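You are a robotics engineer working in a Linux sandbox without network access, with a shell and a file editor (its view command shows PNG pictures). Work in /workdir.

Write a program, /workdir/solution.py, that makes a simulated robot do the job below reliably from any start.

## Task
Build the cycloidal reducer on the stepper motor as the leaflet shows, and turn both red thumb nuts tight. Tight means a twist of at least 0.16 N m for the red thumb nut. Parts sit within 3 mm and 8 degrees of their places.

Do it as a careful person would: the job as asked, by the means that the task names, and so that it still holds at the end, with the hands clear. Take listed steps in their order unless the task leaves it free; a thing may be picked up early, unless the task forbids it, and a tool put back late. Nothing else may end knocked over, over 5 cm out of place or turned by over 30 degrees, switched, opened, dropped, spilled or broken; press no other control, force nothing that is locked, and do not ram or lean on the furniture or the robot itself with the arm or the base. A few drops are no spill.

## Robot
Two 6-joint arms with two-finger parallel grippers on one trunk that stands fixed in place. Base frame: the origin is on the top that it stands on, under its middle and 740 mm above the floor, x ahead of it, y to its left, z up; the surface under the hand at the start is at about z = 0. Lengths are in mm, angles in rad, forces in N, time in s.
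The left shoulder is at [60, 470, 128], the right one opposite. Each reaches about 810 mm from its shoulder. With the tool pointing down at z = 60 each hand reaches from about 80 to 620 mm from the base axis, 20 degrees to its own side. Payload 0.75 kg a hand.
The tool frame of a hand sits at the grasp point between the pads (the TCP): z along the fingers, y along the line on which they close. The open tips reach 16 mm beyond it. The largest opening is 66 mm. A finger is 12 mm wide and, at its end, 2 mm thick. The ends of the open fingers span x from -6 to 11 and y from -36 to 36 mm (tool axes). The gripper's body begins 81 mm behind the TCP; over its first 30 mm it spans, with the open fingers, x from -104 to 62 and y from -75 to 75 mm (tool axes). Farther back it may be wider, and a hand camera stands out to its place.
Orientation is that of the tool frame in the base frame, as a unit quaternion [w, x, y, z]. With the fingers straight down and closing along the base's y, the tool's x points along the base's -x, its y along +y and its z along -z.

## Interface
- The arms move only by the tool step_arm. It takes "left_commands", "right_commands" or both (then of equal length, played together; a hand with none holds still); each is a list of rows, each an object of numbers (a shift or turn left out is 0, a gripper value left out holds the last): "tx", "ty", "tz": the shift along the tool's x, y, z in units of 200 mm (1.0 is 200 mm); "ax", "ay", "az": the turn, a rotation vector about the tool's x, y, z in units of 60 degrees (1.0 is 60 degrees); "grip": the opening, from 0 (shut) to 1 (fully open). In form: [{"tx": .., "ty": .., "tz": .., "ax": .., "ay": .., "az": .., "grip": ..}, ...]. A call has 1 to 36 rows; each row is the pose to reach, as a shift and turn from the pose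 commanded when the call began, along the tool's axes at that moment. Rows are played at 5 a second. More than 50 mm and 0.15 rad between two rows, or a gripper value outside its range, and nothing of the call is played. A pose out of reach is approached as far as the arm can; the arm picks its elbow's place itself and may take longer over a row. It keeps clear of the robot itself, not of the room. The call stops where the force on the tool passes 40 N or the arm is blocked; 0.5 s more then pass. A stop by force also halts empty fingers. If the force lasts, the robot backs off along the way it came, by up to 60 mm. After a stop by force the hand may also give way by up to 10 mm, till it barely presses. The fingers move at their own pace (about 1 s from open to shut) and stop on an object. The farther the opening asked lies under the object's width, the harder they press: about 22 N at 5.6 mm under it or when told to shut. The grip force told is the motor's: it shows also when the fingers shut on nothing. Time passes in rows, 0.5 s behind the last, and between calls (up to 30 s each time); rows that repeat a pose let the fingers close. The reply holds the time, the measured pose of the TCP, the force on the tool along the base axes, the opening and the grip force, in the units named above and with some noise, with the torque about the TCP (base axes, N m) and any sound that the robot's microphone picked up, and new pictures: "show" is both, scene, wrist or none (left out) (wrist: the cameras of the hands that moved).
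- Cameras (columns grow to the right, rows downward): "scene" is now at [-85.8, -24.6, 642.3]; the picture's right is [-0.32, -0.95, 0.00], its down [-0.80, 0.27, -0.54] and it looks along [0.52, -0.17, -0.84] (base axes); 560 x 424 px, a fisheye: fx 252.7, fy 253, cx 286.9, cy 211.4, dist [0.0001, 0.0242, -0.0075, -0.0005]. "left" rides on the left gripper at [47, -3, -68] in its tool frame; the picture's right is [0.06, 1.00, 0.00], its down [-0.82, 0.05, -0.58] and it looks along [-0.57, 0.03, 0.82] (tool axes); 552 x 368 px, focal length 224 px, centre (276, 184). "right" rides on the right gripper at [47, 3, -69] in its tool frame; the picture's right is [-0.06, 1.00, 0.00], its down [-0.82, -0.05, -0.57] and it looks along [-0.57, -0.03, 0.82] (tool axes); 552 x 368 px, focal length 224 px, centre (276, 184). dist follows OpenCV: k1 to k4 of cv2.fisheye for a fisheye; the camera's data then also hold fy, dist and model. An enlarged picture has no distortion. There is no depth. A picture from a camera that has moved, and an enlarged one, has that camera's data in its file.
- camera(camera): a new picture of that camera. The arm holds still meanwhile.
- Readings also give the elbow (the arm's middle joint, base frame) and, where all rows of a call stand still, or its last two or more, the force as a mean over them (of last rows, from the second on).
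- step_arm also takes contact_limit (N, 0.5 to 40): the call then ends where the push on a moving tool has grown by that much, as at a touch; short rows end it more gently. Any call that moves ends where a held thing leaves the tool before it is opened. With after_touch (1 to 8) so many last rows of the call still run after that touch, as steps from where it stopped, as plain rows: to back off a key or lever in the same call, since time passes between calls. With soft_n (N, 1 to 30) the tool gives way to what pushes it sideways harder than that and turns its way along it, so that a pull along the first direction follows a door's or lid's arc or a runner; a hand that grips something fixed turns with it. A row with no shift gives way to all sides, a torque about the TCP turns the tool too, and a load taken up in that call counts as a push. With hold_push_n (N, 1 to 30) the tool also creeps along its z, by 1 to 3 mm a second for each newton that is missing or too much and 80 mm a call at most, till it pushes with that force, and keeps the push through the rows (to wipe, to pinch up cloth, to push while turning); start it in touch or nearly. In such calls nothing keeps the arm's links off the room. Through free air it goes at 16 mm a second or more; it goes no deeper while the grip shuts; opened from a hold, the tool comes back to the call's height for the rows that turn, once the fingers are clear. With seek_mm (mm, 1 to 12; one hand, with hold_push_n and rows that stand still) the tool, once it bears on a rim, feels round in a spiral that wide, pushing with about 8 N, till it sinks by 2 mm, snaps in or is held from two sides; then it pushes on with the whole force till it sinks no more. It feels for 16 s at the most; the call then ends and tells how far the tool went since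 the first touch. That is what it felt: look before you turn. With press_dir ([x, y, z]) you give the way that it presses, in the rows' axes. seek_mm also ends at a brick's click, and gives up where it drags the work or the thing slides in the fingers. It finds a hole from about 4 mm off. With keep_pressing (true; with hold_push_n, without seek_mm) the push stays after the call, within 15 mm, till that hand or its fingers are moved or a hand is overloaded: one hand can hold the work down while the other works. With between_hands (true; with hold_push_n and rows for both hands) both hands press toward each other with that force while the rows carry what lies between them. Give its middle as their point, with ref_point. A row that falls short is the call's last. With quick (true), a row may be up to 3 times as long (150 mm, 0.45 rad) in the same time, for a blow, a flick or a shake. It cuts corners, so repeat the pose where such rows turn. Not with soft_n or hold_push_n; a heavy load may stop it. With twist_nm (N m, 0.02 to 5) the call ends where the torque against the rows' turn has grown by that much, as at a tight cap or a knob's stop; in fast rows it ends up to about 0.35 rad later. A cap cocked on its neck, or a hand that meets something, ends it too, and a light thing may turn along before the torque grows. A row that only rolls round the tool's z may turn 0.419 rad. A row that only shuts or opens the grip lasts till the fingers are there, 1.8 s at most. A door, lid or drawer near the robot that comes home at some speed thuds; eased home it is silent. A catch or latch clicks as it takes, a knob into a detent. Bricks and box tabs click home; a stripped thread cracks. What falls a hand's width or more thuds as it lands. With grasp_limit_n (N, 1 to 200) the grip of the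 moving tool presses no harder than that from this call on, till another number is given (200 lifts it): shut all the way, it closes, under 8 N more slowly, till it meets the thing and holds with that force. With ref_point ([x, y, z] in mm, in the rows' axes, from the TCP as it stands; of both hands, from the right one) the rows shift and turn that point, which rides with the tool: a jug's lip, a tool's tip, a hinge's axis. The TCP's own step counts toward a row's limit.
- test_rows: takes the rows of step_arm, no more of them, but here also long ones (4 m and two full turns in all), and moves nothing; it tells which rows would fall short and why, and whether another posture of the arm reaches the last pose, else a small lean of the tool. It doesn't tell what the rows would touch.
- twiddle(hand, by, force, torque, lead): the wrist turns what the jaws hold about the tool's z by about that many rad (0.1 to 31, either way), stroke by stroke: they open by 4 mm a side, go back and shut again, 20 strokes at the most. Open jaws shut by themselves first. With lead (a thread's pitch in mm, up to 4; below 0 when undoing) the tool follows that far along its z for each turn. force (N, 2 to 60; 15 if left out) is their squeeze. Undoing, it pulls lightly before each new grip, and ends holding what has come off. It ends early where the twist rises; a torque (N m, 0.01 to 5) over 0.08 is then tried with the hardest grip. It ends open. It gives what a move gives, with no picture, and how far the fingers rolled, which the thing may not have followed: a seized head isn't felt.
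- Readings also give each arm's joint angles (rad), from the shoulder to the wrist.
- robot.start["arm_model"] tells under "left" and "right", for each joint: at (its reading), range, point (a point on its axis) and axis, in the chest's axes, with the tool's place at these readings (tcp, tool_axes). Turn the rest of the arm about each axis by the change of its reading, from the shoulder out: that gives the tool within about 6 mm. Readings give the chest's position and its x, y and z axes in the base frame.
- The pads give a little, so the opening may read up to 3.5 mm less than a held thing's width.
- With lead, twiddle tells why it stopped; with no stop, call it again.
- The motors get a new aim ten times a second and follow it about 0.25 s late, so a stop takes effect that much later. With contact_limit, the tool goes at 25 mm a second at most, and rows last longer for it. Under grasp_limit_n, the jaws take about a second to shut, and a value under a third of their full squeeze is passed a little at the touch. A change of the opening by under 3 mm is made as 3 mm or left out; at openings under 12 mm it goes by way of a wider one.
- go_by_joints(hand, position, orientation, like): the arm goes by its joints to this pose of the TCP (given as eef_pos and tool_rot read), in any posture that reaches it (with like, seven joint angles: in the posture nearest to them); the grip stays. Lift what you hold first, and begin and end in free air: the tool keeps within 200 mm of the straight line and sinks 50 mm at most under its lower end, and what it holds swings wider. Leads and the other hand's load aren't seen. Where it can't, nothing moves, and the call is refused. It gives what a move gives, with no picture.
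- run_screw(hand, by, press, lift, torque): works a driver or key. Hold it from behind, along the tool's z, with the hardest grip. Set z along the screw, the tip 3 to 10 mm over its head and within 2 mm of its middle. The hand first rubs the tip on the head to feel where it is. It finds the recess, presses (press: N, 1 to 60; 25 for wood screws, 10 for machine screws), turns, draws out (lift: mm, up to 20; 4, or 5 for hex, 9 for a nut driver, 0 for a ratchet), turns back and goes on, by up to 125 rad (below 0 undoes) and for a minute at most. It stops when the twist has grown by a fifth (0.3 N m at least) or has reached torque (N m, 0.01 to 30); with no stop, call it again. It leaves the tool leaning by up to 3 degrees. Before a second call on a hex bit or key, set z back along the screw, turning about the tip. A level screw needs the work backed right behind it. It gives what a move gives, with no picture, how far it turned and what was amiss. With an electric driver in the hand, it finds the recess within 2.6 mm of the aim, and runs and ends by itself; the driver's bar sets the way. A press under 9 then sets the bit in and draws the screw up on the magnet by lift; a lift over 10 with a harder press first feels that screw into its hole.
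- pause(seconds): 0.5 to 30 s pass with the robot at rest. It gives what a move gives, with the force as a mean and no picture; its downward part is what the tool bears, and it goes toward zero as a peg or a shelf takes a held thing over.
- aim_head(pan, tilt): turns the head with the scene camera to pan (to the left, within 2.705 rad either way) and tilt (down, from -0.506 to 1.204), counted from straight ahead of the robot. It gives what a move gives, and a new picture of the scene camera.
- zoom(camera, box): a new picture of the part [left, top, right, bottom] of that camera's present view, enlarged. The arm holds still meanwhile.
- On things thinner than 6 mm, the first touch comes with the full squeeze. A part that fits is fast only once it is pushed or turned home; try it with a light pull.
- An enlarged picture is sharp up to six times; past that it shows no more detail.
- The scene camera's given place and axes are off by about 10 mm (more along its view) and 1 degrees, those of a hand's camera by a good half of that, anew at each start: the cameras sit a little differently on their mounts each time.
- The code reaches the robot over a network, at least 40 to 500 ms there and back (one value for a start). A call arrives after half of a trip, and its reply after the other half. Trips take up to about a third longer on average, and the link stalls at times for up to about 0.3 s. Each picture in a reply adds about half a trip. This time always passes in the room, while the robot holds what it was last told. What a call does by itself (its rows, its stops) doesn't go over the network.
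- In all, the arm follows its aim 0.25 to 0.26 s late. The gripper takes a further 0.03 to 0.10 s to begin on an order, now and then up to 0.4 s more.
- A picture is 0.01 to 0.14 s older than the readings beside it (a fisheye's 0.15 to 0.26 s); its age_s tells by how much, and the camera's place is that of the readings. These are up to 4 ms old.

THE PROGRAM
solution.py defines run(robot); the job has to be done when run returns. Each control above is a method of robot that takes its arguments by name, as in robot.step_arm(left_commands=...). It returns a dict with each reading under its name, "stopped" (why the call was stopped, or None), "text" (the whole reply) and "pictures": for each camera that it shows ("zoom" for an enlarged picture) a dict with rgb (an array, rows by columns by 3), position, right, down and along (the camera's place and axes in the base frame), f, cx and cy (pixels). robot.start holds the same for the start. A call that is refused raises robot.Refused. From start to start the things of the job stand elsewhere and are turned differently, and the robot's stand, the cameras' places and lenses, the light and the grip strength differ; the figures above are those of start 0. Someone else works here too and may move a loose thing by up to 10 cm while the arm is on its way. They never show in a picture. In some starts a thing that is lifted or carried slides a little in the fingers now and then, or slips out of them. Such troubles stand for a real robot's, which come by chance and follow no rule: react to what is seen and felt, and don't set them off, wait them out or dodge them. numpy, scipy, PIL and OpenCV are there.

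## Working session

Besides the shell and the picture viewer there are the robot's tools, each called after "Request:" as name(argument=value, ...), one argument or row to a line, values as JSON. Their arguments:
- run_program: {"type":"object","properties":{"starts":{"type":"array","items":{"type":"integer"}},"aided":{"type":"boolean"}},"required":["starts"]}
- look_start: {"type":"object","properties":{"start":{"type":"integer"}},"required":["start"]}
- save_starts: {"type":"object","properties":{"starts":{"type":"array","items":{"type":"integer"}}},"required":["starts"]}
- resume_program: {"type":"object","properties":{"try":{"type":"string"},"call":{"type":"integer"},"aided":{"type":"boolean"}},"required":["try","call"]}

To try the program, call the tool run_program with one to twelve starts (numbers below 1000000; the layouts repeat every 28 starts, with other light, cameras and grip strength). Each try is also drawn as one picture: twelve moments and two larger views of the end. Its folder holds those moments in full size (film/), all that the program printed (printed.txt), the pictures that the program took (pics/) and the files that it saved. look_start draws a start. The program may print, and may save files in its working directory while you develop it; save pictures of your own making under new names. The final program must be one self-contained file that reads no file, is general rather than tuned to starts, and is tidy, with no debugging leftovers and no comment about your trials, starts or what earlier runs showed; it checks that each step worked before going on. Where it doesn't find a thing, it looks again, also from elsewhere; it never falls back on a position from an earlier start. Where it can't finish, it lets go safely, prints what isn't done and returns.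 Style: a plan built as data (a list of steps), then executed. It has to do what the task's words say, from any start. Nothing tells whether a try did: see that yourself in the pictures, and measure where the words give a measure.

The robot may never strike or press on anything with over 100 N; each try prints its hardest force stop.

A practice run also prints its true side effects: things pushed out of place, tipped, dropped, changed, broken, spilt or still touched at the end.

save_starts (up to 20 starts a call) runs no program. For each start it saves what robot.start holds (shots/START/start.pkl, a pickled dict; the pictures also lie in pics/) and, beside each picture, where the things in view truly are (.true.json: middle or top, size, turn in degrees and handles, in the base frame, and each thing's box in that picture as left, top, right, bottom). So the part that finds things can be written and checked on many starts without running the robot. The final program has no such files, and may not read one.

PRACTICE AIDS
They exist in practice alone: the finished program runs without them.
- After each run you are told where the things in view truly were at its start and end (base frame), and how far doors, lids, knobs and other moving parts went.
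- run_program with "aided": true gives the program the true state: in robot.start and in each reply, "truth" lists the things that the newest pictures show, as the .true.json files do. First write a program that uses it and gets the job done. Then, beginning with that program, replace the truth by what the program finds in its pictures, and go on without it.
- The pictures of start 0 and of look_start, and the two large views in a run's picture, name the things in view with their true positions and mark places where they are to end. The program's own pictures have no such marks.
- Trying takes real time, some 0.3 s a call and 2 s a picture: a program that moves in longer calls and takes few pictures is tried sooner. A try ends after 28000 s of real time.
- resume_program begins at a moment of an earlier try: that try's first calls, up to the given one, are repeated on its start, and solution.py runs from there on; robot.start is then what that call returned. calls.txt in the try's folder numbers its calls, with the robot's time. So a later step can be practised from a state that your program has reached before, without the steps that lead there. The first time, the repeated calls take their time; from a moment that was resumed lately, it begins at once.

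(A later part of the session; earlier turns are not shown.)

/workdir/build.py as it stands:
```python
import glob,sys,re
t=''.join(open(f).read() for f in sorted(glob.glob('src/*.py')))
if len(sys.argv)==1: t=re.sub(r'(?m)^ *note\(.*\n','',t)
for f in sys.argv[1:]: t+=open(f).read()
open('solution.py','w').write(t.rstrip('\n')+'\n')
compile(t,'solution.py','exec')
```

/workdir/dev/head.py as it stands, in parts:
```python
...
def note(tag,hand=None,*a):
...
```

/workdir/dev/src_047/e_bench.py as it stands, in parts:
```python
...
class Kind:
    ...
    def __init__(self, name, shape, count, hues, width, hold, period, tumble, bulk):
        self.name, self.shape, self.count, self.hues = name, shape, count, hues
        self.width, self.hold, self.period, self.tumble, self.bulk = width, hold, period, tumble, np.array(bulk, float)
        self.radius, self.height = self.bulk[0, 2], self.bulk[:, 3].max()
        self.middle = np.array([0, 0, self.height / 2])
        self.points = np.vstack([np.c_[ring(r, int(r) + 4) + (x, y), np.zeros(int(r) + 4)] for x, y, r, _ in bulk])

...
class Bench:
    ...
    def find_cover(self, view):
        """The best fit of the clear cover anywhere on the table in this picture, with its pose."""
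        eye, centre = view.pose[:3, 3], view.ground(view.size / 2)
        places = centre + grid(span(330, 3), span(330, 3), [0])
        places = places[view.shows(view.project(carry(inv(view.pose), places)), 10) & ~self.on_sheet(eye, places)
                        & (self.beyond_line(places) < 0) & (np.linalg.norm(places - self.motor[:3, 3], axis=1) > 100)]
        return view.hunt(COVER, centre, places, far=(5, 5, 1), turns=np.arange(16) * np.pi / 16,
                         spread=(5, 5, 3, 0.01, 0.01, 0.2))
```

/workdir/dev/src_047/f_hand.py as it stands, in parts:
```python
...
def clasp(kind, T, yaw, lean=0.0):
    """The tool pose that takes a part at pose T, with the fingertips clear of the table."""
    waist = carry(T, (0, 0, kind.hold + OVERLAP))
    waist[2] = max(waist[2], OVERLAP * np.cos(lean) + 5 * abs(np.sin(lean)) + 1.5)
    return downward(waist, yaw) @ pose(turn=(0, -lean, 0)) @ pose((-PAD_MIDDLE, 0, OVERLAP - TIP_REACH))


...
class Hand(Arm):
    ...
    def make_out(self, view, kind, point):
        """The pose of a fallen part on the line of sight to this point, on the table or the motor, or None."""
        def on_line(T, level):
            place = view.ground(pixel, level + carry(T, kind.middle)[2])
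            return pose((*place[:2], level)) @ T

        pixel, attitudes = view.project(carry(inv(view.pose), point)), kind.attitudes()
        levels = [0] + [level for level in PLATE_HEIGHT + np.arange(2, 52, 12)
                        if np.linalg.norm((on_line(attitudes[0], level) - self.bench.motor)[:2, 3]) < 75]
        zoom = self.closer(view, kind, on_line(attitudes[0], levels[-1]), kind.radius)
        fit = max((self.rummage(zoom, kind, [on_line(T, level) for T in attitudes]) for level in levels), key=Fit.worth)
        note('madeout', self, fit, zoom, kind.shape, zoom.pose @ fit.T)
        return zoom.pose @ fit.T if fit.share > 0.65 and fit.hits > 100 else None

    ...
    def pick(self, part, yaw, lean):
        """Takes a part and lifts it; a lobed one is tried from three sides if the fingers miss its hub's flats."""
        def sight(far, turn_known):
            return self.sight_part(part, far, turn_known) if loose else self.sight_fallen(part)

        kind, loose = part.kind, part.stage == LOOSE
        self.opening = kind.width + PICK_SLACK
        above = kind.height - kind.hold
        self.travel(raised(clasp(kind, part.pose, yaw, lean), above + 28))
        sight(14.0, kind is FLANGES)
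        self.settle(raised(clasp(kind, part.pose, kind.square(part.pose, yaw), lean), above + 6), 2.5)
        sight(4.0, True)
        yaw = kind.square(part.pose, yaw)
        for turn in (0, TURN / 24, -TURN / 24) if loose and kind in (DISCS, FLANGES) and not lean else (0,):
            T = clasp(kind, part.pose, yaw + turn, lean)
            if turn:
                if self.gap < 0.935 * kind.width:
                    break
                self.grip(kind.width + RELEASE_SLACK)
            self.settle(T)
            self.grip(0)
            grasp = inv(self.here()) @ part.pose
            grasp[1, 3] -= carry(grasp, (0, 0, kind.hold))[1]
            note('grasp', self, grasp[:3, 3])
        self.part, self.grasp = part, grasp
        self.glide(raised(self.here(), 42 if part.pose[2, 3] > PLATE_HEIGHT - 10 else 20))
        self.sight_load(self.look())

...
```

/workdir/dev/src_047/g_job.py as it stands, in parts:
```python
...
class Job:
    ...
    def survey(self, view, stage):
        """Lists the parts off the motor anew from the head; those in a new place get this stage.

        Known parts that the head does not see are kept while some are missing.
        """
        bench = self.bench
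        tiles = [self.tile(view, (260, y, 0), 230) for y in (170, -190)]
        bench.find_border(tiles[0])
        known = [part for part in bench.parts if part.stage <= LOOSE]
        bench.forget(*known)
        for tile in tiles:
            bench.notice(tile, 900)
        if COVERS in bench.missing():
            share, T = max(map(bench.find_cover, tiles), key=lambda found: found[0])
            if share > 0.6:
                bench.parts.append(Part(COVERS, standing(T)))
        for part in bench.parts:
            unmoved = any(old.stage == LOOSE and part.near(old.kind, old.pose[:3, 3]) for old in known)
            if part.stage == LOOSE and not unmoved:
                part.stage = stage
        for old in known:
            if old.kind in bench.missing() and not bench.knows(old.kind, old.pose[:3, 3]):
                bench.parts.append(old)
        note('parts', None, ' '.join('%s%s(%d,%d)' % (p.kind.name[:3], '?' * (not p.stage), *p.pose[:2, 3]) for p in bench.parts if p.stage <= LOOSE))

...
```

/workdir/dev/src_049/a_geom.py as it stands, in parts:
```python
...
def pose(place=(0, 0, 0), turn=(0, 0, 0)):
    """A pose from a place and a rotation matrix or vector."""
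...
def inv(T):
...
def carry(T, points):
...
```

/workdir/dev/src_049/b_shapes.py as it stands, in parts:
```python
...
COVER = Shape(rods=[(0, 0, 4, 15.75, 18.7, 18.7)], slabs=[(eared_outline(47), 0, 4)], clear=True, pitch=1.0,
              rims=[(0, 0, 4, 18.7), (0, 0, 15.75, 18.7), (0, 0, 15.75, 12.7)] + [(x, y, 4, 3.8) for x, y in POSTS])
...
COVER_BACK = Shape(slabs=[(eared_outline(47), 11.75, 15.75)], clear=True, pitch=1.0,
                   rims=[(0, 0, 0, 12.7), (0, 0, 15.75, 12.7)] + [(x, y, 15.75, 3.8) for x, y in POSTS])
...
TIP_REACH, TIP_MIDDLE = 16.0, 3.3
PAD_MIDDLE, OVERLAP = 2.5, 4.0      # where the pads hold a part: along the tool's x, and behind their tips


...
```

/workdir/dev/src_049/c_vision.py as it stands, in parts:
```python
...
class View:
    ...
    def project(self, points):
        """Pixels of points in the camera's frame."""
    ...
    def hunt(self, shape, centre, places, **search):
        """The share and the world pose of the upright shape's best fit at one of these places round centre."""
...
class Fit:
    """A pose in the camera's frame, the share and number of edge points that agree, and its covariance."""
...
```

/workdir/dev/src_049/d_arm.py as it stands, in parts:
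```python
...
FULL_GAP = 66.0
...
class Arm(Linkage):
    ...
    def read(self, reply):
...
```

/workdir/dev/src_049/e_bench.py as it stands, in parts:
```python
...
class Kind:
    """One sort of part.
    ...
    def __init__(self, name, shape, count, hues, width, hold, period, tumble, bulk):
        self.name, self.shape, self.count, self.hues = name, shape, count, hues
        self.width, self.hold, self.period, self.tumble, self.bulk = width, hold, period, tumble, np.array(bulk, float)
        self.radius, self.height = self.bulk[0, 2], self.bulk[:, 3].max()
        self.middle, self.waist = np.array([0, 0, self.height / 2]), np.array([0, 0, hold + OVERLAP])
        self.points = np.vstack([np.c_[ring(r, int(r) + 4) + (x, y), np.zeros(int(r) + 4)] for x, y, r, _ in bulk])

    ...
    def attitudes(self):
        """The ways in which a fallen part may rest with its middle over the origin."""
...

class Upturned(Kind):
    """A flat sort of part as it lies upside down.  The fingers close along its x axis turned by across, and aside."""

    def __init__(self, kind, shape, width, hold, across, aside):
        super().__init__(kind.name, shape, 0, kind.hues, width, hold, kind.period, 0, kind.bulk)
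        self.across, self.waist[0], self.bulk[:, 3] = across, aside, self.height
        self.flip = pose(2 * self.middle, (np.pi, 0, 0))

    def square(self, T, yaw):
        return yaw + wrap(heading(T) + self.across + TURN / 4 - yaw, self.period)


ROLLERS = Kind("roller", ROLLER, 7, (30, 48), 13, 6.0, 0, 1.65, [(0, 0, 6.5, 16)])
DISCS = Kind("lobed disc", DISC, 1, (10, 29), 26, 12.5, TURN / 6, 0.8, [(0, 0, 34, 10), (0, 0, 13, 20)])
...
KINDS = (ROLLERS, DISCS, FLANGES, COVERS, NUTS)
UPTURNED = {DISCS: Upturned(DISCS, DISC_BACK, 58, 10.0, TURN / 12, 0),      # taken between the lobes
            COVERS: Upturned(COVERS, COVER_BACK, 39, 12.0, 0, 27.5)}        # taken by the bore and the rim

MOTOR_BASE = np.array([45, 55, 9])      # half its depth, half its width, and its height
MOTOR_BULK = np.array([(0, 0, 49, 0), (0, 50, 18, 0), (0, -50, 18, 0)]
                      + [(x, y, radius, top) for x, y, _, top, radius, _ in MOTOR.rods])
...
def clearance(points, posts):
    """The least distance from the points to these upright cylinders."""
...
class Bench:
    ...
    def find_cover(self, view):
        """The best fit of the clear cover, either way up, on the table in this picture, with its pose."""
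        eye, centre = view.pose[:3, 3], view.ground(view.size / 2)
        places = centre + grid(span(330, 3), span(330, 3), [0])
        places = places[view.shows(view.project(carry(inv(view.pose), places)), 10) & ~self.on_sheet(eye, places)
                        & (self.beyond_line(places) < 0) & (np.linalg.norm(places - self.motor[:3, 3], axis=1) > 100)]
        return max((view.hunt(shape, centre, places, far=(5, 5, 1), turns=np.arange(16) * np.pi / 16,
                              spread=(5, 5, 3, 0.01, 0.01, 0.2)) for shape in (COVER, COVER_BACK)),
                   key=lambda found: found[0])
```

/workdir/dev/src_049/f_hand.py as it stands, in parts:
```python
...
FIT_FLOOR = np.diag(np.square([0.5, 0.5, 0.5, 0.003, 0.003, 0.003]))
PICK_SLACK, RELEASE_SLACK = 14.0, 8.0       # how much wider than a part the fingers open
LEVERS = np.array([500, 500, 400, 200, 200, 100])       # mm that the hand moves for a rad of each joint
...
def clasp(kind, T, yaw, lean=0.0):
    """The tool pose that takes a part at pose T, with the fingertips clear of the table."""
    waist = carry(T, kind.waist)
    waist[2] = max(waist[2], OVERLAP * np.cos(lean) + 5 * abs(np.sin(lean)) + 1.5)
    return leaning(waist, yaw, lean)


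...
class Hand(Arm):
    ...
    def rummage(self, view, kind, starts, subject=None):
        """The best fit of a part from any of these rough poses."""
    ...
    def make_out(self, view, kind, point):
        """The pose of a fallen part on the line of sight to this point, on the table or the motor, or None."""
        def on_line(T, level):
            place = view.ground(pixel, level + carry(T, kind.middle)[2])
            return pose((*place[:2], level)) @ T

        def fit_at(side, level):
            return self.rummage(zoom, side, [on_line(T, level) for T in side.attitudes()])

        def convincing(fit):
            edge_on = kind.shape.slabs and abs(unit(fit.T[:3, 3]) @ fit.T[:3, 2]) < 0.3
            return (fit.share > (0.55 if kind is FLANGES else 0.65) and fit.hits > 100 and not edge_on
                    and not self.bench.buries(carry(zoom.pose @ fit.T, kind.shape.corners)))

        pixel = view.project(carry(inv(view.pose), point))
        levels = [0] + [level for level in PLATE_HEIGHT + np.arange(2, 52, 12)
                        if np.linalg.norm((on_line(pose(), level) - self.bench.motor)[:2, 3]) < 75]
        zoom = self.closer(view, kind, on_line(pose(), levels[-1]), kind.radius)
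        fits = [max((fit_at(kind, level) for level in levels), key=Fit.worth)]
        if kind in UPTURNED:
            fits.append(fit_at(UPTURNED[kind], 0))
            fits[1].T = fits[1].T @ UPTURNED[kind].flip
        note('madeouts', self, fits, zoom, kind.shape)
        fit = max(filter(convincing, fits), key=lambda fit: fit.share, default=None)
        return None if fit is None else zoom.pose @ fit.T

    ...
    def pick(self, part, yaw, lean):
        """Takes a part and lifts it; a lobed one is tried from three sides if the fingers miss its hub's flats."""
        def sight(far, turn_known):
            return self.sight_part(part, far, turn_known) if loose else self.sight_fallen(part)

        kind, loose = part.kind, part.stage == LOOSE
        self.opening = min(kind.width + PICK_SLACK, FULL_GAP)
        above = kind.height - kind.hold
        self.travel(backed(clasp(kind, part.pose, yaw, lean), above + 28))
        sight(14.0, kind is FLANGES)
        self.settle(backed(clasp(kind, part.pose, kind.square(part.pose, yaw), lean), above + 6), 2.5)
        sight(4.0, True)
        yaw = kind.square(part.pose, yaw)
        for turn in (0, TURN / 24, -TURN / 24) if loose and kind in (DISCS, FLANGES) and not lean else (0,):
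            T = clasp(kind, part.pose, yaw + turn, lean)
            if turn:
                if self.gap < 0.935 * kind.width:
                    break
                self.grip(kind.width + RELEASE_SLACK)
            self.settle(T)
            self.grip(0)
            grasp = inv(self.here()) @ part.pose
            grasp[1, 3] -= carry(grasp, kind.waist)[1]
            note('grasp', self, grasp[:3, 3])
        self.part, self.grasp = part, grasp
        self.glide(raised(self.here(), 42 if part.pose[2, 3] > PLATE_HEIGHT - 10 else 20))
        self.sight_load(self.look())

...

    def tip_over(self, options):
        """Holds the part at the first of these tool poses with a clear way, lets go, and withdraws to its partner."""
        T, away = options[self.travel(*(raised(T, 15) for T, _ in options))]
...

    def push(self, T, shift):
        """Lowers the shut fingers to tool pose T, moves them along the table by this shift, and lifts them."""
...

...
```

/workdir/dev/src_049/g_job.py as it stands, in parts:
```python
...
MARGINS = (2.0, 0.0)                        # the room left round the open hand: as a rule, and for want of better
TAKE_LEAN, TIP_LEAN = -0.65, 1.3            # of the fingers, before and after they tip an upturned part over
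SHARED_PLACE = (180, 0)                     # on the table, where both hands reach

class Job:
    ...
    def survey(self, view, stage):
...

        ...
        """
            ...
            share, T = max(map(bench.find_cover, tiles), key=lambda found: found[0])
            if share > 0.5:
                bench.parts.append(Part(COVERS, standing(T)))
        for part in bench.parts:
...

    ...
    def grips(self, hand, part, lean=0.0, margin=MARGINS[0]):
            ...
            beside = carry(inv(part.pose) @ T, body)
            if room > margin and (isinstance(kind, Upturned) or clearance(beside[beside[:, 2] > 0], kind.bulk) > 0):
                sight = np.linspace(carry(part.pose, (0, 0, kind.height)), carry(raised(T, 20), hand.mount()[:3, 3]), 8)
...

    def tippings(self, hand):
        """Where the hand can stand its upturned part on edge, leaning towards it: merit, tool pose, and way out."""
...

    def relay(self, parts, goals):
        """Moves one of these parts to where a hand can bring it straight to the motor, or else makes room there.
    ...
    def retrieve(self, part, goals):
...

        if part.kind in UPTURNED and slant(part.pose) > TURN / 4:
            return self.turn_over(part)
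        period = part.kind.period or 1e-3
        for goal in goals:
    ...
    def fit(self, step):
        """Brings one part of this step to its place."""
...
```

```bash
cd /workdir; cat dev/ed.py; python3 - <<'E'
import re,shutil
def rd(p): return open(p).read()
def sub(p,a,b):
    s=rd(p); assert s.count(a)==1,(p,a,s.count(a)); open(p,'w').write(s.replace(a,b))
def cut(p,a,b):
    s=rd(p); i=s.index(a); j=s.index(b,i); open(p,'w').write(s[:i]+s[j:])
B,E,F,G=('src/b_shapes.py','src/e_bench.py','src/f_hand.py','src/g_job.py')
shutil.copy('dev/src_047/b_shapes.py',B)
sub(E,"self.middle, self.waist = np.array([0, 0, self.height / 2]), np.array([0, 0, hold + OVERLAP])","self.middle = np.array([0, 0, self.height / 2])")
cut(E,"class Upturned(Kind):","ROLLERS = Kind(")
cut(E,"UPTURNED = {","\nMOTOR_BASE")
sub(E,"The best fit of the clear cover, either way up, on the table in this picture, with its pose.","The best fit of the clear cover anywhere on the table in this picture, with its pose.")
sub(E,'''        return max((view.hunt(shape, centre, places, far=(5, 5, 1), turns=np.arange(16) * np.pi / 16,
                              spread=(5, 5, 3, 0.01, 0.01, 0.2)) for shape in (COVER, COVER_BACK)),
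                   key=lambda found: found[0])
''','''        return view.hunt(COVER, centre, places, far=(5, 5, 1), turns=np.arange(16) * np.pi / 16,
                         spread=(5, 5, 3, 0.01, 0.01, 0.2))
''')
sub(F,"PICK_SLACK, RELEASE_SLACK = 14.0","PAD_MIDDLE, OVERLAP = 2.5, 4.0              # where the pads hold a part: along the tool's x, and behind their tips\nPICK_SLACK, RELEASE_SLACK = 14.0")
sub(F,"waist = carry(T, kind.waist)","waist = carry(T, (0, 0, kind.hold + OVERLAP))")
sub(F,"grasp[1, 3] -= carry(grasp, kind.waist)[1]","grasp[1, 3] -= carry(grasp, (0, 0, kind.hold))[1]")
sub(F,"min(kind.width + PICK_SLACK, FULL_GAP)","kind.width + PICK_SLACK")
cut(F,"    def tip_over(","    def push(")
cut(F,"        def fit_at(side","        def convincing")
sub(F,"pixel = view.project(carry(inv(view.pose), point))","pixel, attitudes = view.project(carry(inv(view.pose), point)), kind.attitudes()")
cut(F,"        fits = [max((fit_at","        note('madeouts'")
sub(F,"        note('madeouts'","        fits = [self.rummage(zoom, kind, [on_line(T, level) for T in attitudes]) for level in levels]\n        note('madeouts'")
sub(F,"key=lambda fit: fit.share, default=None)","key=Fit.worth, default=None)")
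cut(G,"TAKE_LEAN, TIP_LEAN","SHARED_PLACE = ")
sub(G,"            if share > 0.5:\n                bench.parts","            if share > 0.6:\n                bench.parts")
sub(G,"(isinstance(kind, Upturned) or clearance(beside[beside[:, 2] > 0], kind.bulk) > 0)","clearance(beside[beside[:, 2] > 0], kind.bulk) > 0")
cut(G,"    def tippings(","    def relay(")
cut(G,"        if part.kind in UPTURNED and","        period = part.kind.period")
E
diff -r dev/src_047 src; cat dev/head.py | head -80
```

```text
def sub(p,a,b,n=1):
    s=open(p).read(); assert s.count(a)>=1,(p,a); open(p,'w').write(s.replace(a,b) if n==0 else s.replace(a,b,n))
def cut(p,a,b,new):
    s=open(p).read(); i=s.index(a); j=s.index(b,i) if b else len(s); open(p,'w').write(s[:i]+new+s[j:])
A,B,C,D,E,F,G=['/workdir/src/%s.py'%n for n in 'a_geom b_shapes c_vision d_arm e_bench f_hand g_job'.split()]
diff -r dev/src_047/a_geom.py src/a_geom.py
55a56,60
> def backed(T, distance):
>     """Tool pose T, drawn back along the fingers."""
>     return T @ pose((0, 0, -distance))
> 
> 
diff -r dev/src_047/e_bench.py src/e_bench.py
125a126,131
>     def buries(self, points):
>         """Whether some of the points lie deep inside the fitted parts."""
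>         points = points[points[:, 2] > PLATE_HEIGHT]
>         return any(clearance(points, stand(part.pose, part.kind.bulk)) < -14
>                    for part in self.parts if part.stage > LOOSE and len(points))
> 
diff -r dev/src_047/f_hand.py src/f_hand.py
6d5
< PICK_SLACK, RELEASE_SLACK = 14.0, 8.0       # how much wider than a part the fingers open
7a7
> PICK_SLACK, RELEASE_SLACK = 14.0, 8.0       # how much wider than a part the fingers open
13a14,18
> def leaning(waist, yaw, lean):
>     """The tool pose with the pads at this point and the fingers leaning from straight down towards yaw."""
>     return downward(waist, yaw) @ pose(turn=(0, -lean, 0)) @ pose((-PAD_MIDDLE, 0, OVERLAP - TIP_REACH))
> 
> 
18c23
<     return downward(waist, yaw) @ pose(turn=(0, -lean, 0)) @ pose((-PAD_MIDDLE, 0, OVERLAP - TIP_REACH))
---
>     return leaning(waist, yaw, lean)
153a159,163
>         def convincing(fit):
>             edge_on = kind.shape.slabs and abs(unit(fit.T[:3, 3]) @ fit.T[:3, 2]) < 0.3
>             return (fit.share > (0.55 if kind is FLANGES else 0.65) and fit.hits > 100 and not edge_on
>                     and not self.bench.buries(carry(zoom.pose @ fit.T, kind.shape.corners)))
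> 
156,160c166,171
<                         if np.linalg.norm((on_line(attitudes[0], level) - self.bench.motor)[:2, 3]) < 75]
<         zoom = self.closer(view, kind, on_line(attitudes[0], levels[-1]), kind.radius)
<         fit = max((self.rummage(zoom, kind, [on_line(T, level) for T in attitudes]) for level in levels), key=Fit.worth)
<         note('madeout', self, fit, zoom, kind.shape, zoom.pose @ fit.T)
<         return zoom.pose @ fit.T if fit.share > 0.65 and fit.hits > 100 else None
---
>                         if np.linalg.norm((on_line(pose(), level) - self.bench.motor)[:2, 3]) < 75]
>         zoom = self.closer(view, kind, on_line(pose(), levels[-1]), kind.radius)
>         fits = [self.rummage(zoom, kind, [on_line(T, level) for T in attitudes]) for level in levels]
>         note('madeouts', self, fits, zoom, kind.shape)
>         fit = max(filter(convincing, fits), key=Fit.worth, default=None)
>         return None if fit is None else zoom.pose @ fit.T
226c237
<         if fit.share < 0.6:
---
>         if fit.share < 0.55:
281c292
<         self.travel(raised(clasp(kind, part.pose, yaw, lean), above + 28))
---
>         self.travel(backed(clasp(kind, part.pose, yaw, lean), above + 28))
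283c294
<         self.settle(raised(clasp(kind, part.pose, kind.square(part.pose, yaw), lean), above + 6), 2.5)
---
>         self.settle(backed(clasp(kind, part.pose, kind.square(part.pose, yaw), lean), above + 6), 2.5)
321a333,340
> 
>     def push(self, T, shift):
>         """Lowers the shut fingers to tool pose T, moves them along the table by this shift, and lifts them."""
>         self.grip(0)
>         self.travel(raised(T, 50))
>         self.glide(T)
>         self.glide(pose(shift) @ T, learn=False)
>         self.glide(pose(0.8 * shift + 50 * UP) @ T, learn=False)
diff -r dev/src_047/g_job.py src/g_job.py
135c135,136
<             room, beside = self.bench.room(carry(T, body), part), carry(inv(part.pose) @ T, body)
---
>             room = min(self.bench.room(carry(backed(T, far), body), part) for far in ((0, 40) if lean else (0,)))
>             beside = carry(inv(part.pose) @ T, body)
243a245,271
>     def pushes(self, hand, part):
>         """The ways in which shut fingers can push a part into the open: merit, hand, first tool pose and shift."""
>         body, middle = hand_points(0), part.middle() * (1, 1, 0)
>         for way in np.c_[ring(1, 16), np.zeros(16)]:
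>             rooms = [self.bench.room(middle[None] + far * way, part) for far in range(0, 61, 15)]
>             start, shift = middle - (part.kind.radius + 22) * way, (part.kind.radius + 47) * way
>             for yaw, lean in grid(np.arange(12) * TURN / 12, span(0.6, 0.3)) if min(rooms) > rooms[0] - 1 else ():
>                 T = leaning(start + 10 * UP, yaw, lean)
>                 if off_table(T) and all(map(hand.reaches, (raised(T, 50), T, pose(shift) @ T))):
>                     room = min(self.bench.room(carry(T, body) + share * shift, part if share else None)
>                                for share in np.linspace(0, 1, 6))
>                     if room > MARGINS[0]:
>                         merit = min(rooms[-1], 60) + 2 * min(room, 10) - 10 * abs(lean) - abs(hand.posture(T)[0][5])
>                         yield merit + CHANCE.normal(0, self.troubles), hand, T, shift
> 
>     def nudge(self, part):
>         """Pushes a part that the fingers cannot get round out into the open; tells whether there was a way."""
>         options = [option for hand in self.hands for option in self.pushes(hand, part)]
>         if not options or part.middle()[2] > PLATE_HEIGHT / 2:
>             return False
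>         _, hand, T, shift = max(options, key=lambda option: option[0])
>         note('nudge', hand, part.kind.name, part.middle(), T[:3, 3], T[:3, 2], shift)
>         self.take_turn(hand)
>         hand.push(T, shift)
>         part.pose, part.stage = pose(0.7 * shift) @ part.pose, DOUBTFUL
>         return True
> 
275c303
<         if not any(self.shift(part, can_rise, tilt) for tilt in TILTS):
---
>         if not (any(self.shift(part, can_rise, tilt) for tilt in TILTS) or self.nudge(part)):

import pickle, time
np.set_printoptions(precision=2,suppress=True,linewidth=200)
LOG=[]; SPY=[None]; FITS=[]; _out=open('log.txt','w')
def say(*a):
    print('[%d]'%SPY[0].n,*a,file=_out,flush=True)
def truth(shape):
    names=[k.name for k in KINDS if k.shape is shape and k.period]
    if shape is MOTOR: names=['lobed disc','output flange']
    return ' '.join('T:%s%d/%d'%(t['name'][0],t['yaw'],t['tilt']) for t in (LOG[-1][2].get('truth') or []) if t['name'] in names and (shape is not MOTOR or t['centre'][2]>60))
STATES={}
def checkpoint(job,k):
    b=job.bench
    STATES[k]=(SPY[0].n,pickle.dumps(dict(motor=b.motor,sheet=b.sheet,border=b.border,head=job.head_error,parts=[(KINDS.index(p.kind),p.pose,p.stage,p.off) for p in b.parts],
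        hands=[{n:v for n,v in h.__dict__.items() if n not in('robot','bench','part')} for h in job.hands])))
    say('CHECKPOINT',k); pickle.dump(STATES,open('states.pkl','wb'))
def restore(job,blob):
    d=pickle.loads(blob); b=job.bench; b.motor,b.sheet,b.border,job.head_error=d['motor'],d['sheet'],d['border'],d['head']
    for k,T,f,*o in d['parts']: p=Part(KINDS[k],T); p.stage=int(f); p.off=o[0] if o else np.eye(4); b.parts.append(p)
    for h,v in zip(job.hands,d['hands']): h.__dict__.update(v); h.taught=True
def note(tag,hand=None,*a):
    if tag=='CHECKPOINT': return checkpoint(hand,sum(max(p.stage-1,0) for p in hand.bench.parts)) if all(h.taught for h in hand.hands) else 0
    if tag=='TROUBLE' and not isinstance(a[0],Trouble):
        import traceback; say('CRASH',traceback.format_exc())
    if tag=='madeouts': return [note('madeout',hand,f,a[1],a[2],a[1].pose@f.T) for f in a[0]]
    if tag=='world':
        T={(t['name'],)+tuple(int(v) for v in t['centre'])+(t.get('tilt'),) for l in LOG[-3:] for t in (l[2].get('truth') or []) if t['name'] in [k.name for k in KINDS]}
        return say('world',' '.join('%s(%d,%d,%d/%s)'%(t[0][:3],*t[1:]) for t in sorted(T)))
    if a and isinstance(a[0],Fit):
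        f=a[0]; s='%.2f %d'%(f.share,f.hits)
        if len(a)>1:
            view,shape,T=a[1:4]; d=vector(inv(T)@view.pose@f.T); s+=' f%d d %s %s sd %s'%(view.f,d[:3],np.degrees(d[3:]),np.sqrt(np.diag(f.covariance))[:3])
            FITS.append(dict(n=SPY[0].n,tag=tag,side=hand.side,pic=view.picture,pose=view.pose,T=f.T,prior=T,shape=[k for k,v in globals().items() if v is shape][0],tool=hand.here(),gap=hand.gap,q=hand.q,blockers=[(b if isinstance(b,Hull) else [k for k,v in globals().items() if v is b][0],B,m) and (b.planes if isinstance(b,Hull) else [k for k,v in globals().items() if v is b][0],B,m) for b,B,m in getattr(view,'blockers',[])]))
            if tag=='load': g=inv(hand.here())@view.pose@f.T; s+=' in-hand %s axis %s'%(g[:3,3],np.degrees(g[:2,2]))
        say(hand.side[0],tag,s,truth(a[2]) if len(a)>1 else '')
    elif hand is not None: say(hand.side[0],tag,*a,'F',hand.force,'gap',hand.gap)
    else: say(tag,*a)
_search=View.search
def _s(self,shape,T,blockers=(),*a,**k):
    self.blockers=blockers; return _search(self,shape,T,blockers,*a,**k)
View.search=_s
class Spy:
    def __init__(s,robot):
        s._r=robot; s.start=robot.start; s.Refused=robot.Refused; s.n=0; LOG.append(('start',{},robot.start)); SPY[0]=s
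    def __getattr__(s,name):
        def call(**kw):
            r=getattr(s._r,name)(**kw); s.n+=1; LOG.append((name,kw,{k:v for k,v in r.items() if k!='pictures'}))
            for p in r.get('pictures',{}).values(): p['call']=s.n
            if r.get('stopped'): say('%s STOPPED: %s'%(name,r['stopped']))
            extra=[l for l in r.get('text','').split('\n') if l and not l.startswith(('t:','stops so far','left','right','chest','head'))]
            if extra and name not in('camera','zoom','aim_head'): say(name,'TEXT',' | '.join(extra)[:400])
            return r
        return call
def save():
    pickle.dump((FITS,LOG),open('log.pkl','wb'))
_read=Arm.read
def _r(self,reply):
    self.force=np.array(reply[self.side+"_force"]); return _read(self,reply)
Arm.read=_r
```

```bash
cd /workdir; python3 build.py; python3 dev/lint.py; awk 'length>120' solution.py; wc -l solution.py; cat dev/replay.py; ls -d runs/047*
```

```text
once: ['run']
unused in lost {'step'}
unused in get_bearings {'step'}
unused in untaught {'step'}
undefined set()
1833 solution.py
# replay.py FOLDER : plays the recorded replies to solution.py and compares its calls
import sys,pickle,json,glob,os,time,numpy as np,cv2
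d='/workdir/runs/'+sys.argv[1]; L=pickle.load(open(d+'/log.pkl','rb'))[1]
os.chdir('/tmp')
def loadpic(path):
    x=json.load(open(path[:-4]+'.json')); x['rgb']=cv2.imread(path)[...,::-1].copy(); return x
P=sorted(glob.glob(d+'/pics/*.png'),key=lambda f:int(os.path.basename(f).split('_')[0]))[3:]
class Stop(BaseException): pass
class R:
    start=L[0][2]; Refused=KeyError; n=0; worst=0
    def __getattr__(s,name):
        def call(**kw):
            s.n+=1
            if s.n>=len(L) or L[s.n][0]!=name: print('diverged at',s.n,name,'of',len(L)); raise Stop
            old=L[s.n][1]
            if name=='step_arm':
                k=list(kw)[0]
                if k not in old: print('other hand at',s.n); raise Stop
                s.worst=max(s.worst,max(abs(kw[k][-1][a]-old[k][-1][a])*200 for a in('tx','ty','tz')))
            r=dict(L[s.n][2]); r['pictures']={f[:-4].split('_')[-1]:loadpic(f) for f in ([P.pop(0)] if name in('camera','zoom','aim_head') else [])}
            return r
        return call
G={}; exec(compile(open('/workdir/solution.py').read(),'solution.py','exec'),G)
r=R(); t=time.time()
try: G['run'](r)
except Stop: pass
print(sys.argv[1],r.n,len(L)-1,'worst %.2f mm'%r.worst,'%.0fs'%(time.time()-t))
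runs/047_start123
runs/047_start125
runs/047_start127
runs/047_start25
runs/047_start53
```

```bash
cd /workdir; sed -n 360,520p src/f_hand.py; cat src/d_arm.py
```

```text
            note('feel', self, index, self.foot(pose(place)))
            if self.foot(pose(place))[2] < -sink:
                return True
        return False

    def seat(self, goal, gates, outward):
        """Lowers the held part to its pose on the motor, and leaves it pushed outward by so much.

        gates are the poses in which it meets a guide.
        """
        def hover(T, height):
            return motor @ raised(T, height) @ inv(self.grasp)

        motor, kind = self.bench.motor, self.part.kind
        self.travel(hover(gates[0], 14))
        motor = self.sight_both(6.0)
        for patience in (4, 4, 6, 4, 8, 8):
            self.settle(hover(gates[0], 4), 2.0)
            motor = self.sight_both()
            for gate in gates:
                if gate is not gates[0] and self.foot(motor @ gate)[2] > 5:
                    self.glide(hover(gate, 3), learn=False)
                note('gate', self, self.foot(motor @ gate), np.degrees(rotvec(inv(motor @ gate) @ self.here() @ self.grasp)))
                sink = min(2.2, gate[2, 3] - goal[2, 3] - 0.6)
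                entered = self.foot(motor @ gate)[2] <= -sink
                if not (entered or self.feel((motor @ gate)[:3, 3], sink, FEELERS[:patience])):
                    break
            else:
                if self.foot(motor @ goal)[2] > 1:
                    turn = heading(inv(motor @ goal) @ self.here() @ self.grasp)
                    self.glide(hover(goal @ spin(turn), -1), learn=False)
                if outward:
                    place = carry(motor, goal[:3, 3] + outward * unit(goal[:3, 3]))
                    self.steer(self.grasp[:3, 3], [place], [self.q[5]])
            motor = self.sight_both()
            foot = self.foot(motor @ goal)
            note('seat', self, foot)
            if np.hypot(*foot[:2]) < 2 and foot[2] < min(3, (gates[0][2, 3] - goal[2, 3]) / 5):
                return motor
            self.glide(raised(self.here(), 6 - self.foot(motor @ gates[0])[2]), learn=False)
            motor = self.sight_both()
        raise Trouble("the %s does not go on" % kind.name)

    def roll_to(self, roll, place):
        """Lets go of the nut at this place, lifts the fingers, rolls them and lowers them round it again."""
        self.grip(NUTS.width + RELEASE_SLACK)
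        self.grasp = NUT_GRASP
        rolls = np.linspace(self.q[5], roll, int(abs(roll - self.q[5]) / 0.36) + 2)
        self.steer(self.grasp[:3, 3], [place + 7 * UP] * len(rolls), rolls, learn=True)
        for tolerance in (1.5, 1.5, 1.8, 2.2, 2.8):
            self.steer(self.grasp[:3, 3], [place], [roll], learn=True)
            note('regrip', self, self.foot(pose(place)))
            if np.linalg.norm(self.foot(pose(place))) < tolerance:
                return
        raise Trouble("the %s hand does not settle round the nut" % self.side)

    def creep(self, place, count):
        """Rolls on in small steps, and yields the twist that the wrist reads after each."""
        for _ in range(count):
            self.steer(self.grasp[:3, 3], [place], [self.q[5] + 0.045])
            note('twist', self, '%.2f %.2f' % (self.twist, self.q[5]))
            yield self.twist

    def tighten(self, place):
        """Turns the nut with three grips spread over one flat; returns the best twist beyond the wrist's friction."""
        start = np.clip(self.q[5], -2.0, 1.5)
        self.roll_to(start - 0.3, place)
        friction, twists, best = np.mean(list(self.creep(place, 6))), [0, 0], 0
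        for roll in start + np.arange(3) * TURN / 24:
            self.roll_to(roll, place)
            self.grip(0)
            for twist in self.creep(place, 5):
                twists.append(twist - friction)
                best = max(best, np.mean(twists[-3:]))
                if best > 1.6 * TIGHT:
                    return best
        return best

    def stroke(self, place, bottom):
        """Rolls the held nut on from this place till the wrist's range ends or the nut resists.

        Returns its new place, and whether it resisted.
        """
        for _ in range(30):
            if not self.holds():
                raise Trouble("the nut has left the %s hand" % self.side)
            near, gap = place[2] < bottom + 0.8, self.gap
            rolls = np.linspace(self.q[5], min(self.q[5] + (0.25 if near else 0.7), FULL_ROLL), 3)[1:]
            place = place - (rolls[-1] - self.q[5]) * PITCH / TURN * UP
            self.steer(self.grasp[:3, 3], [place] * 2, rolls, 0.7)
            pushed = np.hypot(*self.foot(pose(place))[:2]) > 2.8
            resists = self.twist > 0.25 or (near and (pushed or abs(self.gap - gap) > 0.45))
            note('stroke', self, '%.2f %.2f left %.2f' % (self.twist, self.q[5], place[2] - bottom), self.foot(pose(place)))
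            if resists or pushed or self.q[5] > FULL_ROLL - 0.1:
                break
        return place, resists

    def run_down(self, place, bottom):
        """Turns the nut at this place down its stud to the height bottom, and tight; returns the best twist."""
        twists = [0]
        for _ in range(25):
            resists = twists[-1] > 0.6 * TIGHT
            if not resists:
                self.roll_to(-FULL_ROLL, place)
                self.grip(0)
                place, resists = self.stroke(place, bottom)
            if resists:
                twists.append(self.tighten(place))
                note('round', self, twists[-1])
            if twists[-1] > 1.5 * TIGHT or sum(twist > 0.6 * TIGHT for twist in twists) == 3 or place[2] < bottom - 1.5:
                break
        return max(twists)

    def inspect(self, part, goal, far=3.0):
        """Measures how a part sits near pose goal on the motor.

        Returns the motor's pose as seen from here and the part's pose on it, which is None if it is not there.
        """
        kind, view = part.kind, self.look()
        motor = self.sight_motor(view)
        view = self.closer(view, kind, motor @ goal)
        fit = self.measure(view, kind.shape, motor @ goal, part, far=(far, far, far + 2),
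                           spread=(2, 2, 3, 0.02, 0.02, 1e-4 if kind is FLANGES else 0.05))
        note('check', self, fit, view, kind.shape, motor @ goal)
        return motor, inv(motor) @ view.pose @ fit.T if fit.share > 0.5 else None

    def confirm(self, part, goal, slack):
        """Makes sure, if need be by a second look from higher up, that a part sits at most slack above pose goal."""
        for rise in (0, 20):
            if rise:
                self.glide(raised(self.here(), rise))
            lies = self.inspect(part, goal)[1]
            miss = None if lies is None else vector(inv(goal) @ lies)
            if lies is not None and np.hypot(*miss[:2]) < 2.5 and miss[2] < slack and np.linalg.norm(miss[3:]) < 0.12:
                return lies
        raise Trouble("the %s is not in its place" % part.kind.name)

# ---------------------------------------------------------------- arms

JOINTS = [0, 1, 3, 4, 5, 6]
JOINT_AXES = np.eye(3)[[2, 1, 1, 2, 1, 2]]
STICKY = np.array([True, True, True, False, False, True])       # joints that rest while their command does
FULL_GAP = 66.0
LEAST_BEND = 0.25       # of the elbow
ROOM_BEHIND = 45.0      # how far the upper arm may swing out sideways behind its shoulder


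class Linkage:
    """The geometry of one arm, and what its pictures have told about its errors.

    The errors are the shoulder's shift (3), the joints' offsets (6), their sag (3), and the
    camera's shift (3) and turn (3) on its mount.
    """

    def __init__(self, start, side):
        model = start["arm_model"][side]
        shoulder, elbow, wrist = np.array(model["point"])[[1, 3, 5]]
        self.shoulder = shoulder + start["chest position"]
        self.limits = np.array(model["range"])[JOINTS] + (0.08, -0.08)
        bones = np.diff([shoulder, elbow, wrist, model["tcp"]], axis=0)
        self.upper, self.fore, self.hand = np.linalg.norm(bones, axis=1)
        self.signs = np.where(JOINT_AXES[:, 2], np.sign(model["axis"][0][2]), 1)
        q = np.array(model["at"])[JOINTS] * self.signs
        upper = rot(-q[1] * JOINT_AXES[1]) @ rot(-q[0] * UP) @ (elbow - shoulder)
        self.crank = np.arctan2(upper[0], upper[2])
        self.links = np.array([0 * UP, upper * (1, 0, 1), self.fore * UP, 0 * UP, self.hand * UP, 0 * UP])
        self.given_mount = inv(self.nominal(q)) @ View(start["pictures"][side]).pose
        self.forget()

    def forget(self):
        self.errors = np.zeros(18)
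        self.doubt = np.diag(np.square([12, 12, 2] + [0.035] * 6 + [0.008] * 3 + [8] * 3 + [0.012] * 3))

    def nominal(self, q):
        """The tool's pose as the robot reckons it."""
        place, axes = self.shoulder, np.eye(3)
        for angle, axis, link in zip(q, JOINT_AXES, self.links):
            axes = axes @ rot(angle * axis)
            place = place + axes @ link
        return pose(place, axes)

    def loads(self, q):
        """In proportion to the weight that the shoulder, the elbow and the wrist bear."""
        upper, fore, hand = np.sin([q[1] + self.crank, q[1] + q[2], q[1] + q[2] + q[4]])
        return np.array([upper + 0.6 * fore + 0.2 * hand, fore + 0.35 * hand, hand])

    def deflection(self, q, errors):
        deflection = errors[3:9].copy()
        deflection[[1, 2, 4]] += errors[9:12] * self.loads(q)
        return deflection

    def tool(self, q, errors=None):
        """Where the tool truly is at these joint readings."""
        errors = self.errors if errors is None else errors
        return pose(errors[:3]) @ self.nominal(q + self.deflection(q, errors))

    def mount(self, errors=None):
        """The camera's pose in the tool's frame."""
        errors = self.errors if errors is None else errors
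        return pose(errors[12:15]) @ self.given_mount @ pose(turn=errors[15:18])

    def posture(self, T):
        """The joint readings for tool pose T, and how far the reach keeps the tool from it."""
        wrist = T[:3, 3] - self.hand * T[:3, 2] - self.shoulder - self.errors[:3]
        bearing, radius, height = np.arctan2(wrist[1], wrist[0]), np.hypot(*wrist[:2]), wrist[2]
        back = self.crank - np.arcsin(min(0.6, ROOM_BEHIND / self.upper / (abs(np.sin(bearing)) + 1e-6)))
        rise = height - self.upper * np.cos(back)
        nearest = self.upper * np.sin(back) + np.sqrt(max(self.fore ** 2 - rise ** 2, 0))
        longest = abs(self.upper + self.fore * np.exp(1j * LEAST_BEND))
        reached = np.clip(radius, nearest, np.sqrt(max(longest ** 2 - height ** 2, 0)))
        bend = np.arccos(np.clip((reached ** 2 + height ** 2 - self.upper ** 2 - self.fore ** 2)
                                 / (2 * self.upper * self.fore), -1, 1))
        lean = np.arctan2(reached, height) - np.angle(self.upper + self.fore * np.exp(1j * bend))
        rest = (rot(bearing * UP) @ rot((lean + bend) * JOINT_AXES[1])).T @ T[:3, :3]
        q = np.array([bearing, lean - self.crank, bend + self.crank, np.arctan2(rest[1, 2], rest[0, 2]),
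                      np.arccos(np.clip(rest[2, 2], -1, 1)), np.arctan2(rest[2, 1], -rest[2, 0])])
        q -= self.deflection(q - self.deflection(q, self.errors), self.errors)
        within = np.clip(q, *self.limits.T)
        return within, abs(radius - reached) + self.hand * abs(within - q).max()

    def learn(self, miss, noise):
        """A Kalman step that shrinks miss(errors).  It is not taken if the miss is absurd; tells whether it was."""
        errors = self.errors
        for _ in range(2):
            now = miss(errors)
            jacobian = np.array([miss(errors + 1e-4 * nudge) - now for nudge in np.eye(18)]).T / 1e-4
            surprise = now + jacobian @ (self.errors - errors)
            weight = np.linalg.inv(jacobian @ self.doubt @ jacobian.T + noise)
            gain = self.doubt @ jacobian.T @ weight
            errors = self.errors - gain @ surprise
        if surprise @ weight @ surprise > 60:
            return False
        self.errors, self.doubt = errors, self.doubt - gain @ jacobian @ self.doubt
        return True


class Arm(Linkage):
    """One arm, steered joint by joint.

    A joint stays put until its command leads it far enough to overcome friction and gravity.  These
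    leads, one for each sense, are added to the commands and refined by every free move.
    """

    def __init__(self, robot, side):
        super().__init__(robot.start, side)
        self.robot, self.side = robot, side
        self.read(robot.start)
        self.aim, self.in_step = self.q.copy(), False
        self.opening = FULL_GAP
        self.leads = np.array([[-4.5, -28, -16, -1, -1, -5], [4.5, -6, -1, 1, 1, 5]]) * 1e-3

    def read(self, reply):
        self.q = np.array(reply[self.side + "_joint angles"])[JOINTS] * self.signs
        self.gap = reply[self.side + "_finger_gap"]
        self.twist = -np.dot(reply[self.side + "_wrist_torque"], self.nominal(self.q)[:3, 2])
        return reply

    def here(self):
        return self.tool(self.q)

    def eye(self):
        return self.here() @ self.mount()

    def ask(self, control, **arguments):
        try:
            return getattr(self.robot, control)(**arguments)
        except self.robot.Refused as refusal:
            raise Trouble("the %s arm refused to move: %s" % (self.side, refusal))

    def jump(self, q):
        """Goes to q in one go through free air; after that the commanded pose is known exactly."""
        T = self.nominal(q)
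        x, y, z, w = Rotation.from_matrix(T[:3, :3]).as_quat().tolist()
        self.read(self.ask("go_by_joints", hand=self.side, position=T[:3, 3].tolist(), orientation=[w, x, y, z],
                           like=np.insert(q * self.signs, 2, 0).tolist()))
        self.aim, self.in_step = q.copy(), True

    def play(self, aims):
        """Commands these joint angles, one set a row."""
        rows, start = [], inv(self.nominal(self.aim))
        for aim in aims:
            step = start @ self.nominal(aim)
            values = [*step[:3, 3] / 200, *rotvec(step) / (np.pi / 3), self.opening / FULL_GAP]
            rows.append(dict(zip(("tx", "ty", "tz", "ax", "ay", "az", "grip"), map(float, values))))
        reply = self.read(self.ask("step_arm", **{self.side + "_commands": rows}))
        self.aim, self.in_step = np.array(aims[-1]), self.in_step and not reply["stopped"]

    def regain_step(self):
        """After a stop the commanded pose is only roughly known; this sets it to where the arm is."""
        if not self.in_step:
            self.jump(self.q + self.lead(self.q, np.zeros(6)))

    def grip(self, opening):
        self.opening = float(np.clip(opening, 0, FULL_GAP))
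        self.play([self.aim] * 2)

    def rows_between(self, a, b, shift, turn):
        """How many rows of at most this shift and turn lead from posture a to posture b."""
        probes = [self.nominal(q) for q in np.linspace(a, b, 5)]
        steps = [vector(inv(before) @ after) for before, after in zip(probes, probes[1:])]
        return 4 * max(max(np.linalg.norm(step[:3]) / shift, np.linalg.norm(step[3:]) / turn) for step in steps)

    def follow(self, corners, pace=30.0, learn=True):
        """Drives the joints straight from corner to corner, by at most pace mm a row."""
        path = [self.q]
        for corner in corners:
            path += list(np.linspace(path[-1], corner, int(self.rows_between(path[-1], corner, pace, 0.125)) + 2)[1:])
        path = np.array(path)
        aim, senses, rows = self.aim, np.zeros(6), []
        for before, q in zip(path, path[1:]):
            senses = np.where(abs(q - before) > 1e-4, np.sign(q - before), senses) * (np.ptp(path, axis=0) > 0.0011)
            last, aim = aim, np.where((senses == 0) & STICKY, aim, q + self.lead(q, senses))
            count = int(self.rows_between(last, aim, 46.0, 0.14)) + 1
            rows += [(between, q) for between in np.linspace(last, aim, count + 1)[1:]]
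        rows += rows[-1:] * (2 if len(rows) > 4 else 1)
        for first in range(0, len(rows), 24):
            aims, expected = zip(*rows[first:first + 24])
            self.play(aims)
            behind = self.nominal(expected[-1]) - self.nominal(self.q)
            if not self.in_step or np.linalg.norm(behind[:2, 3]) > 15:
                self.in_step = False
                raise Trouble("the %s arm was stopped on its way" % self.side)
        if learn:
            short = np.clip(path[-1] - self.q, -0.012, 0.012)
            stuck = abs(self.q - path[0]) < 0.0025
            for row, sense in enumerate((-1, 1)):
                self.leads[row] += short * np.where(STICKY, (senses == sense) * np.where(stuck, 0.7, 0.35), 0.15)

    def lead(self, q, senses):
        """How far the commands have to lead the joints; lifting the shoulder takes more at long reach."""
        leads = self.leads.copy()
        leads[0, 1] *= 0.14 + 0.86 * self.loads(q)[0]
        return leads.mean(0) + senses * (leads[1] - leads[0]) / 2

    def glide(self, T, learn=True):
        """Moves the tool along a straight line to pose T."""
        start = self.here()
        step = inv(start) @ T
        parts = np.linspace(0, 1, int(np.linalg.norm(step[:3, 3]) / 12) + 2)[1:]
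        self.follow([self.posture(start @ pose(step[:3, 3] * part, rotvec(step) * part))[0] for part in parts],
                    12.0, learn)

    def steer(self, point, targets, rolls, depth=0.0, learn=False):
        """Leads a point of the tool's frame through targets of one height, as exactly as the arm can.

        The wrist aims it and takes these rolls, and the shoulder alone lowers it; the stickier joints stay
        as they are.  The shoulder goes on by depth, so that the point sinks in or else presses lightly.
        """
        q, used, corners = self.q.copy(), [1, 3, 4], []
        for target, roll in zip(targets, rolls):
            q[5] = roll
            for _ in range(2):
                now = carry(self.tool(q), point)
                nudged = [carry(self.tool(q + 1e-4 * nudge), point) for nudge in np.eye(6)[used]]
                jacobian = (np.array(nudged) - now).T / 1e-4
                q[used] += np.linalg.solve(jacobian, target - now)
            corners.append(q.copy())
        corners = np.array(corners[:1] + corners)
        drop = (self.q[1] - q[1]) * jacobian[2, 0] + depth
        corners[:, 1] = self.q[1]
        corners[1:, 1] -= drop / jacobian[2, 0] * (abs(drop) > 1)
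        self.follow(corners, pace=6.0, learn=learn)
```

```bash
cd /workdir; for f in 047_start25 047_start123; do timeout 280 python3 dev/replay.py $f & done; wait
```

```text
Trouble while trying to set the output flange's pins into the disc: the output flange is not where it was.
diverged at 344 go_by_joints of 794
047_start25 344 793 worst 119.99 mm 38s
diverged at 357 step_arm of 820
047_start123 357 819 worst 5.02 mm 39s
```

```bash
cd /workdir; cat build.py; cp solution.py /tmp/v4.py; mv src src_new; cp -r dev/src_047 src; python3 build.py; for f in 047_start25 047_start123; do timeout 280 python3 dev/replay.py $f & done; wait; rm -r src; mv src_new src; python3 build.py; cmp solution.py /tmp/v4.py
```

```text
import glob,sys,re
t=''.join(open(f).read() for f in sorted(glob.glob('src/*.py')))
if len(sys.argv)==1: t=re.sub(r'(?m)^ *note\(.*\n','',t)
for f in sys.argv[1:]: t+=open(f).read()
open('solution.py','w').write(t.rstrip('\n')+'\n')
compile(t,'solution.py','exec')
The right hand has tightened a nut with 0.29 N m.
The left hand has tightened a nut with 0.29 N m.
The reducer is built, and both nuts are tight.
047_start123 819 819 worst 0.00 mm 59s
Trouble while trying to set the output flange's pins into the disc: the output flange is not where it was.
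The right hand has tightened a nut with 0.26 N m.
The left hand has tightened a nut with 0.29 N m.
The reducer is built, and both nuts are tight.
047_start25 793 793 worst 0.00 mm 96s
```

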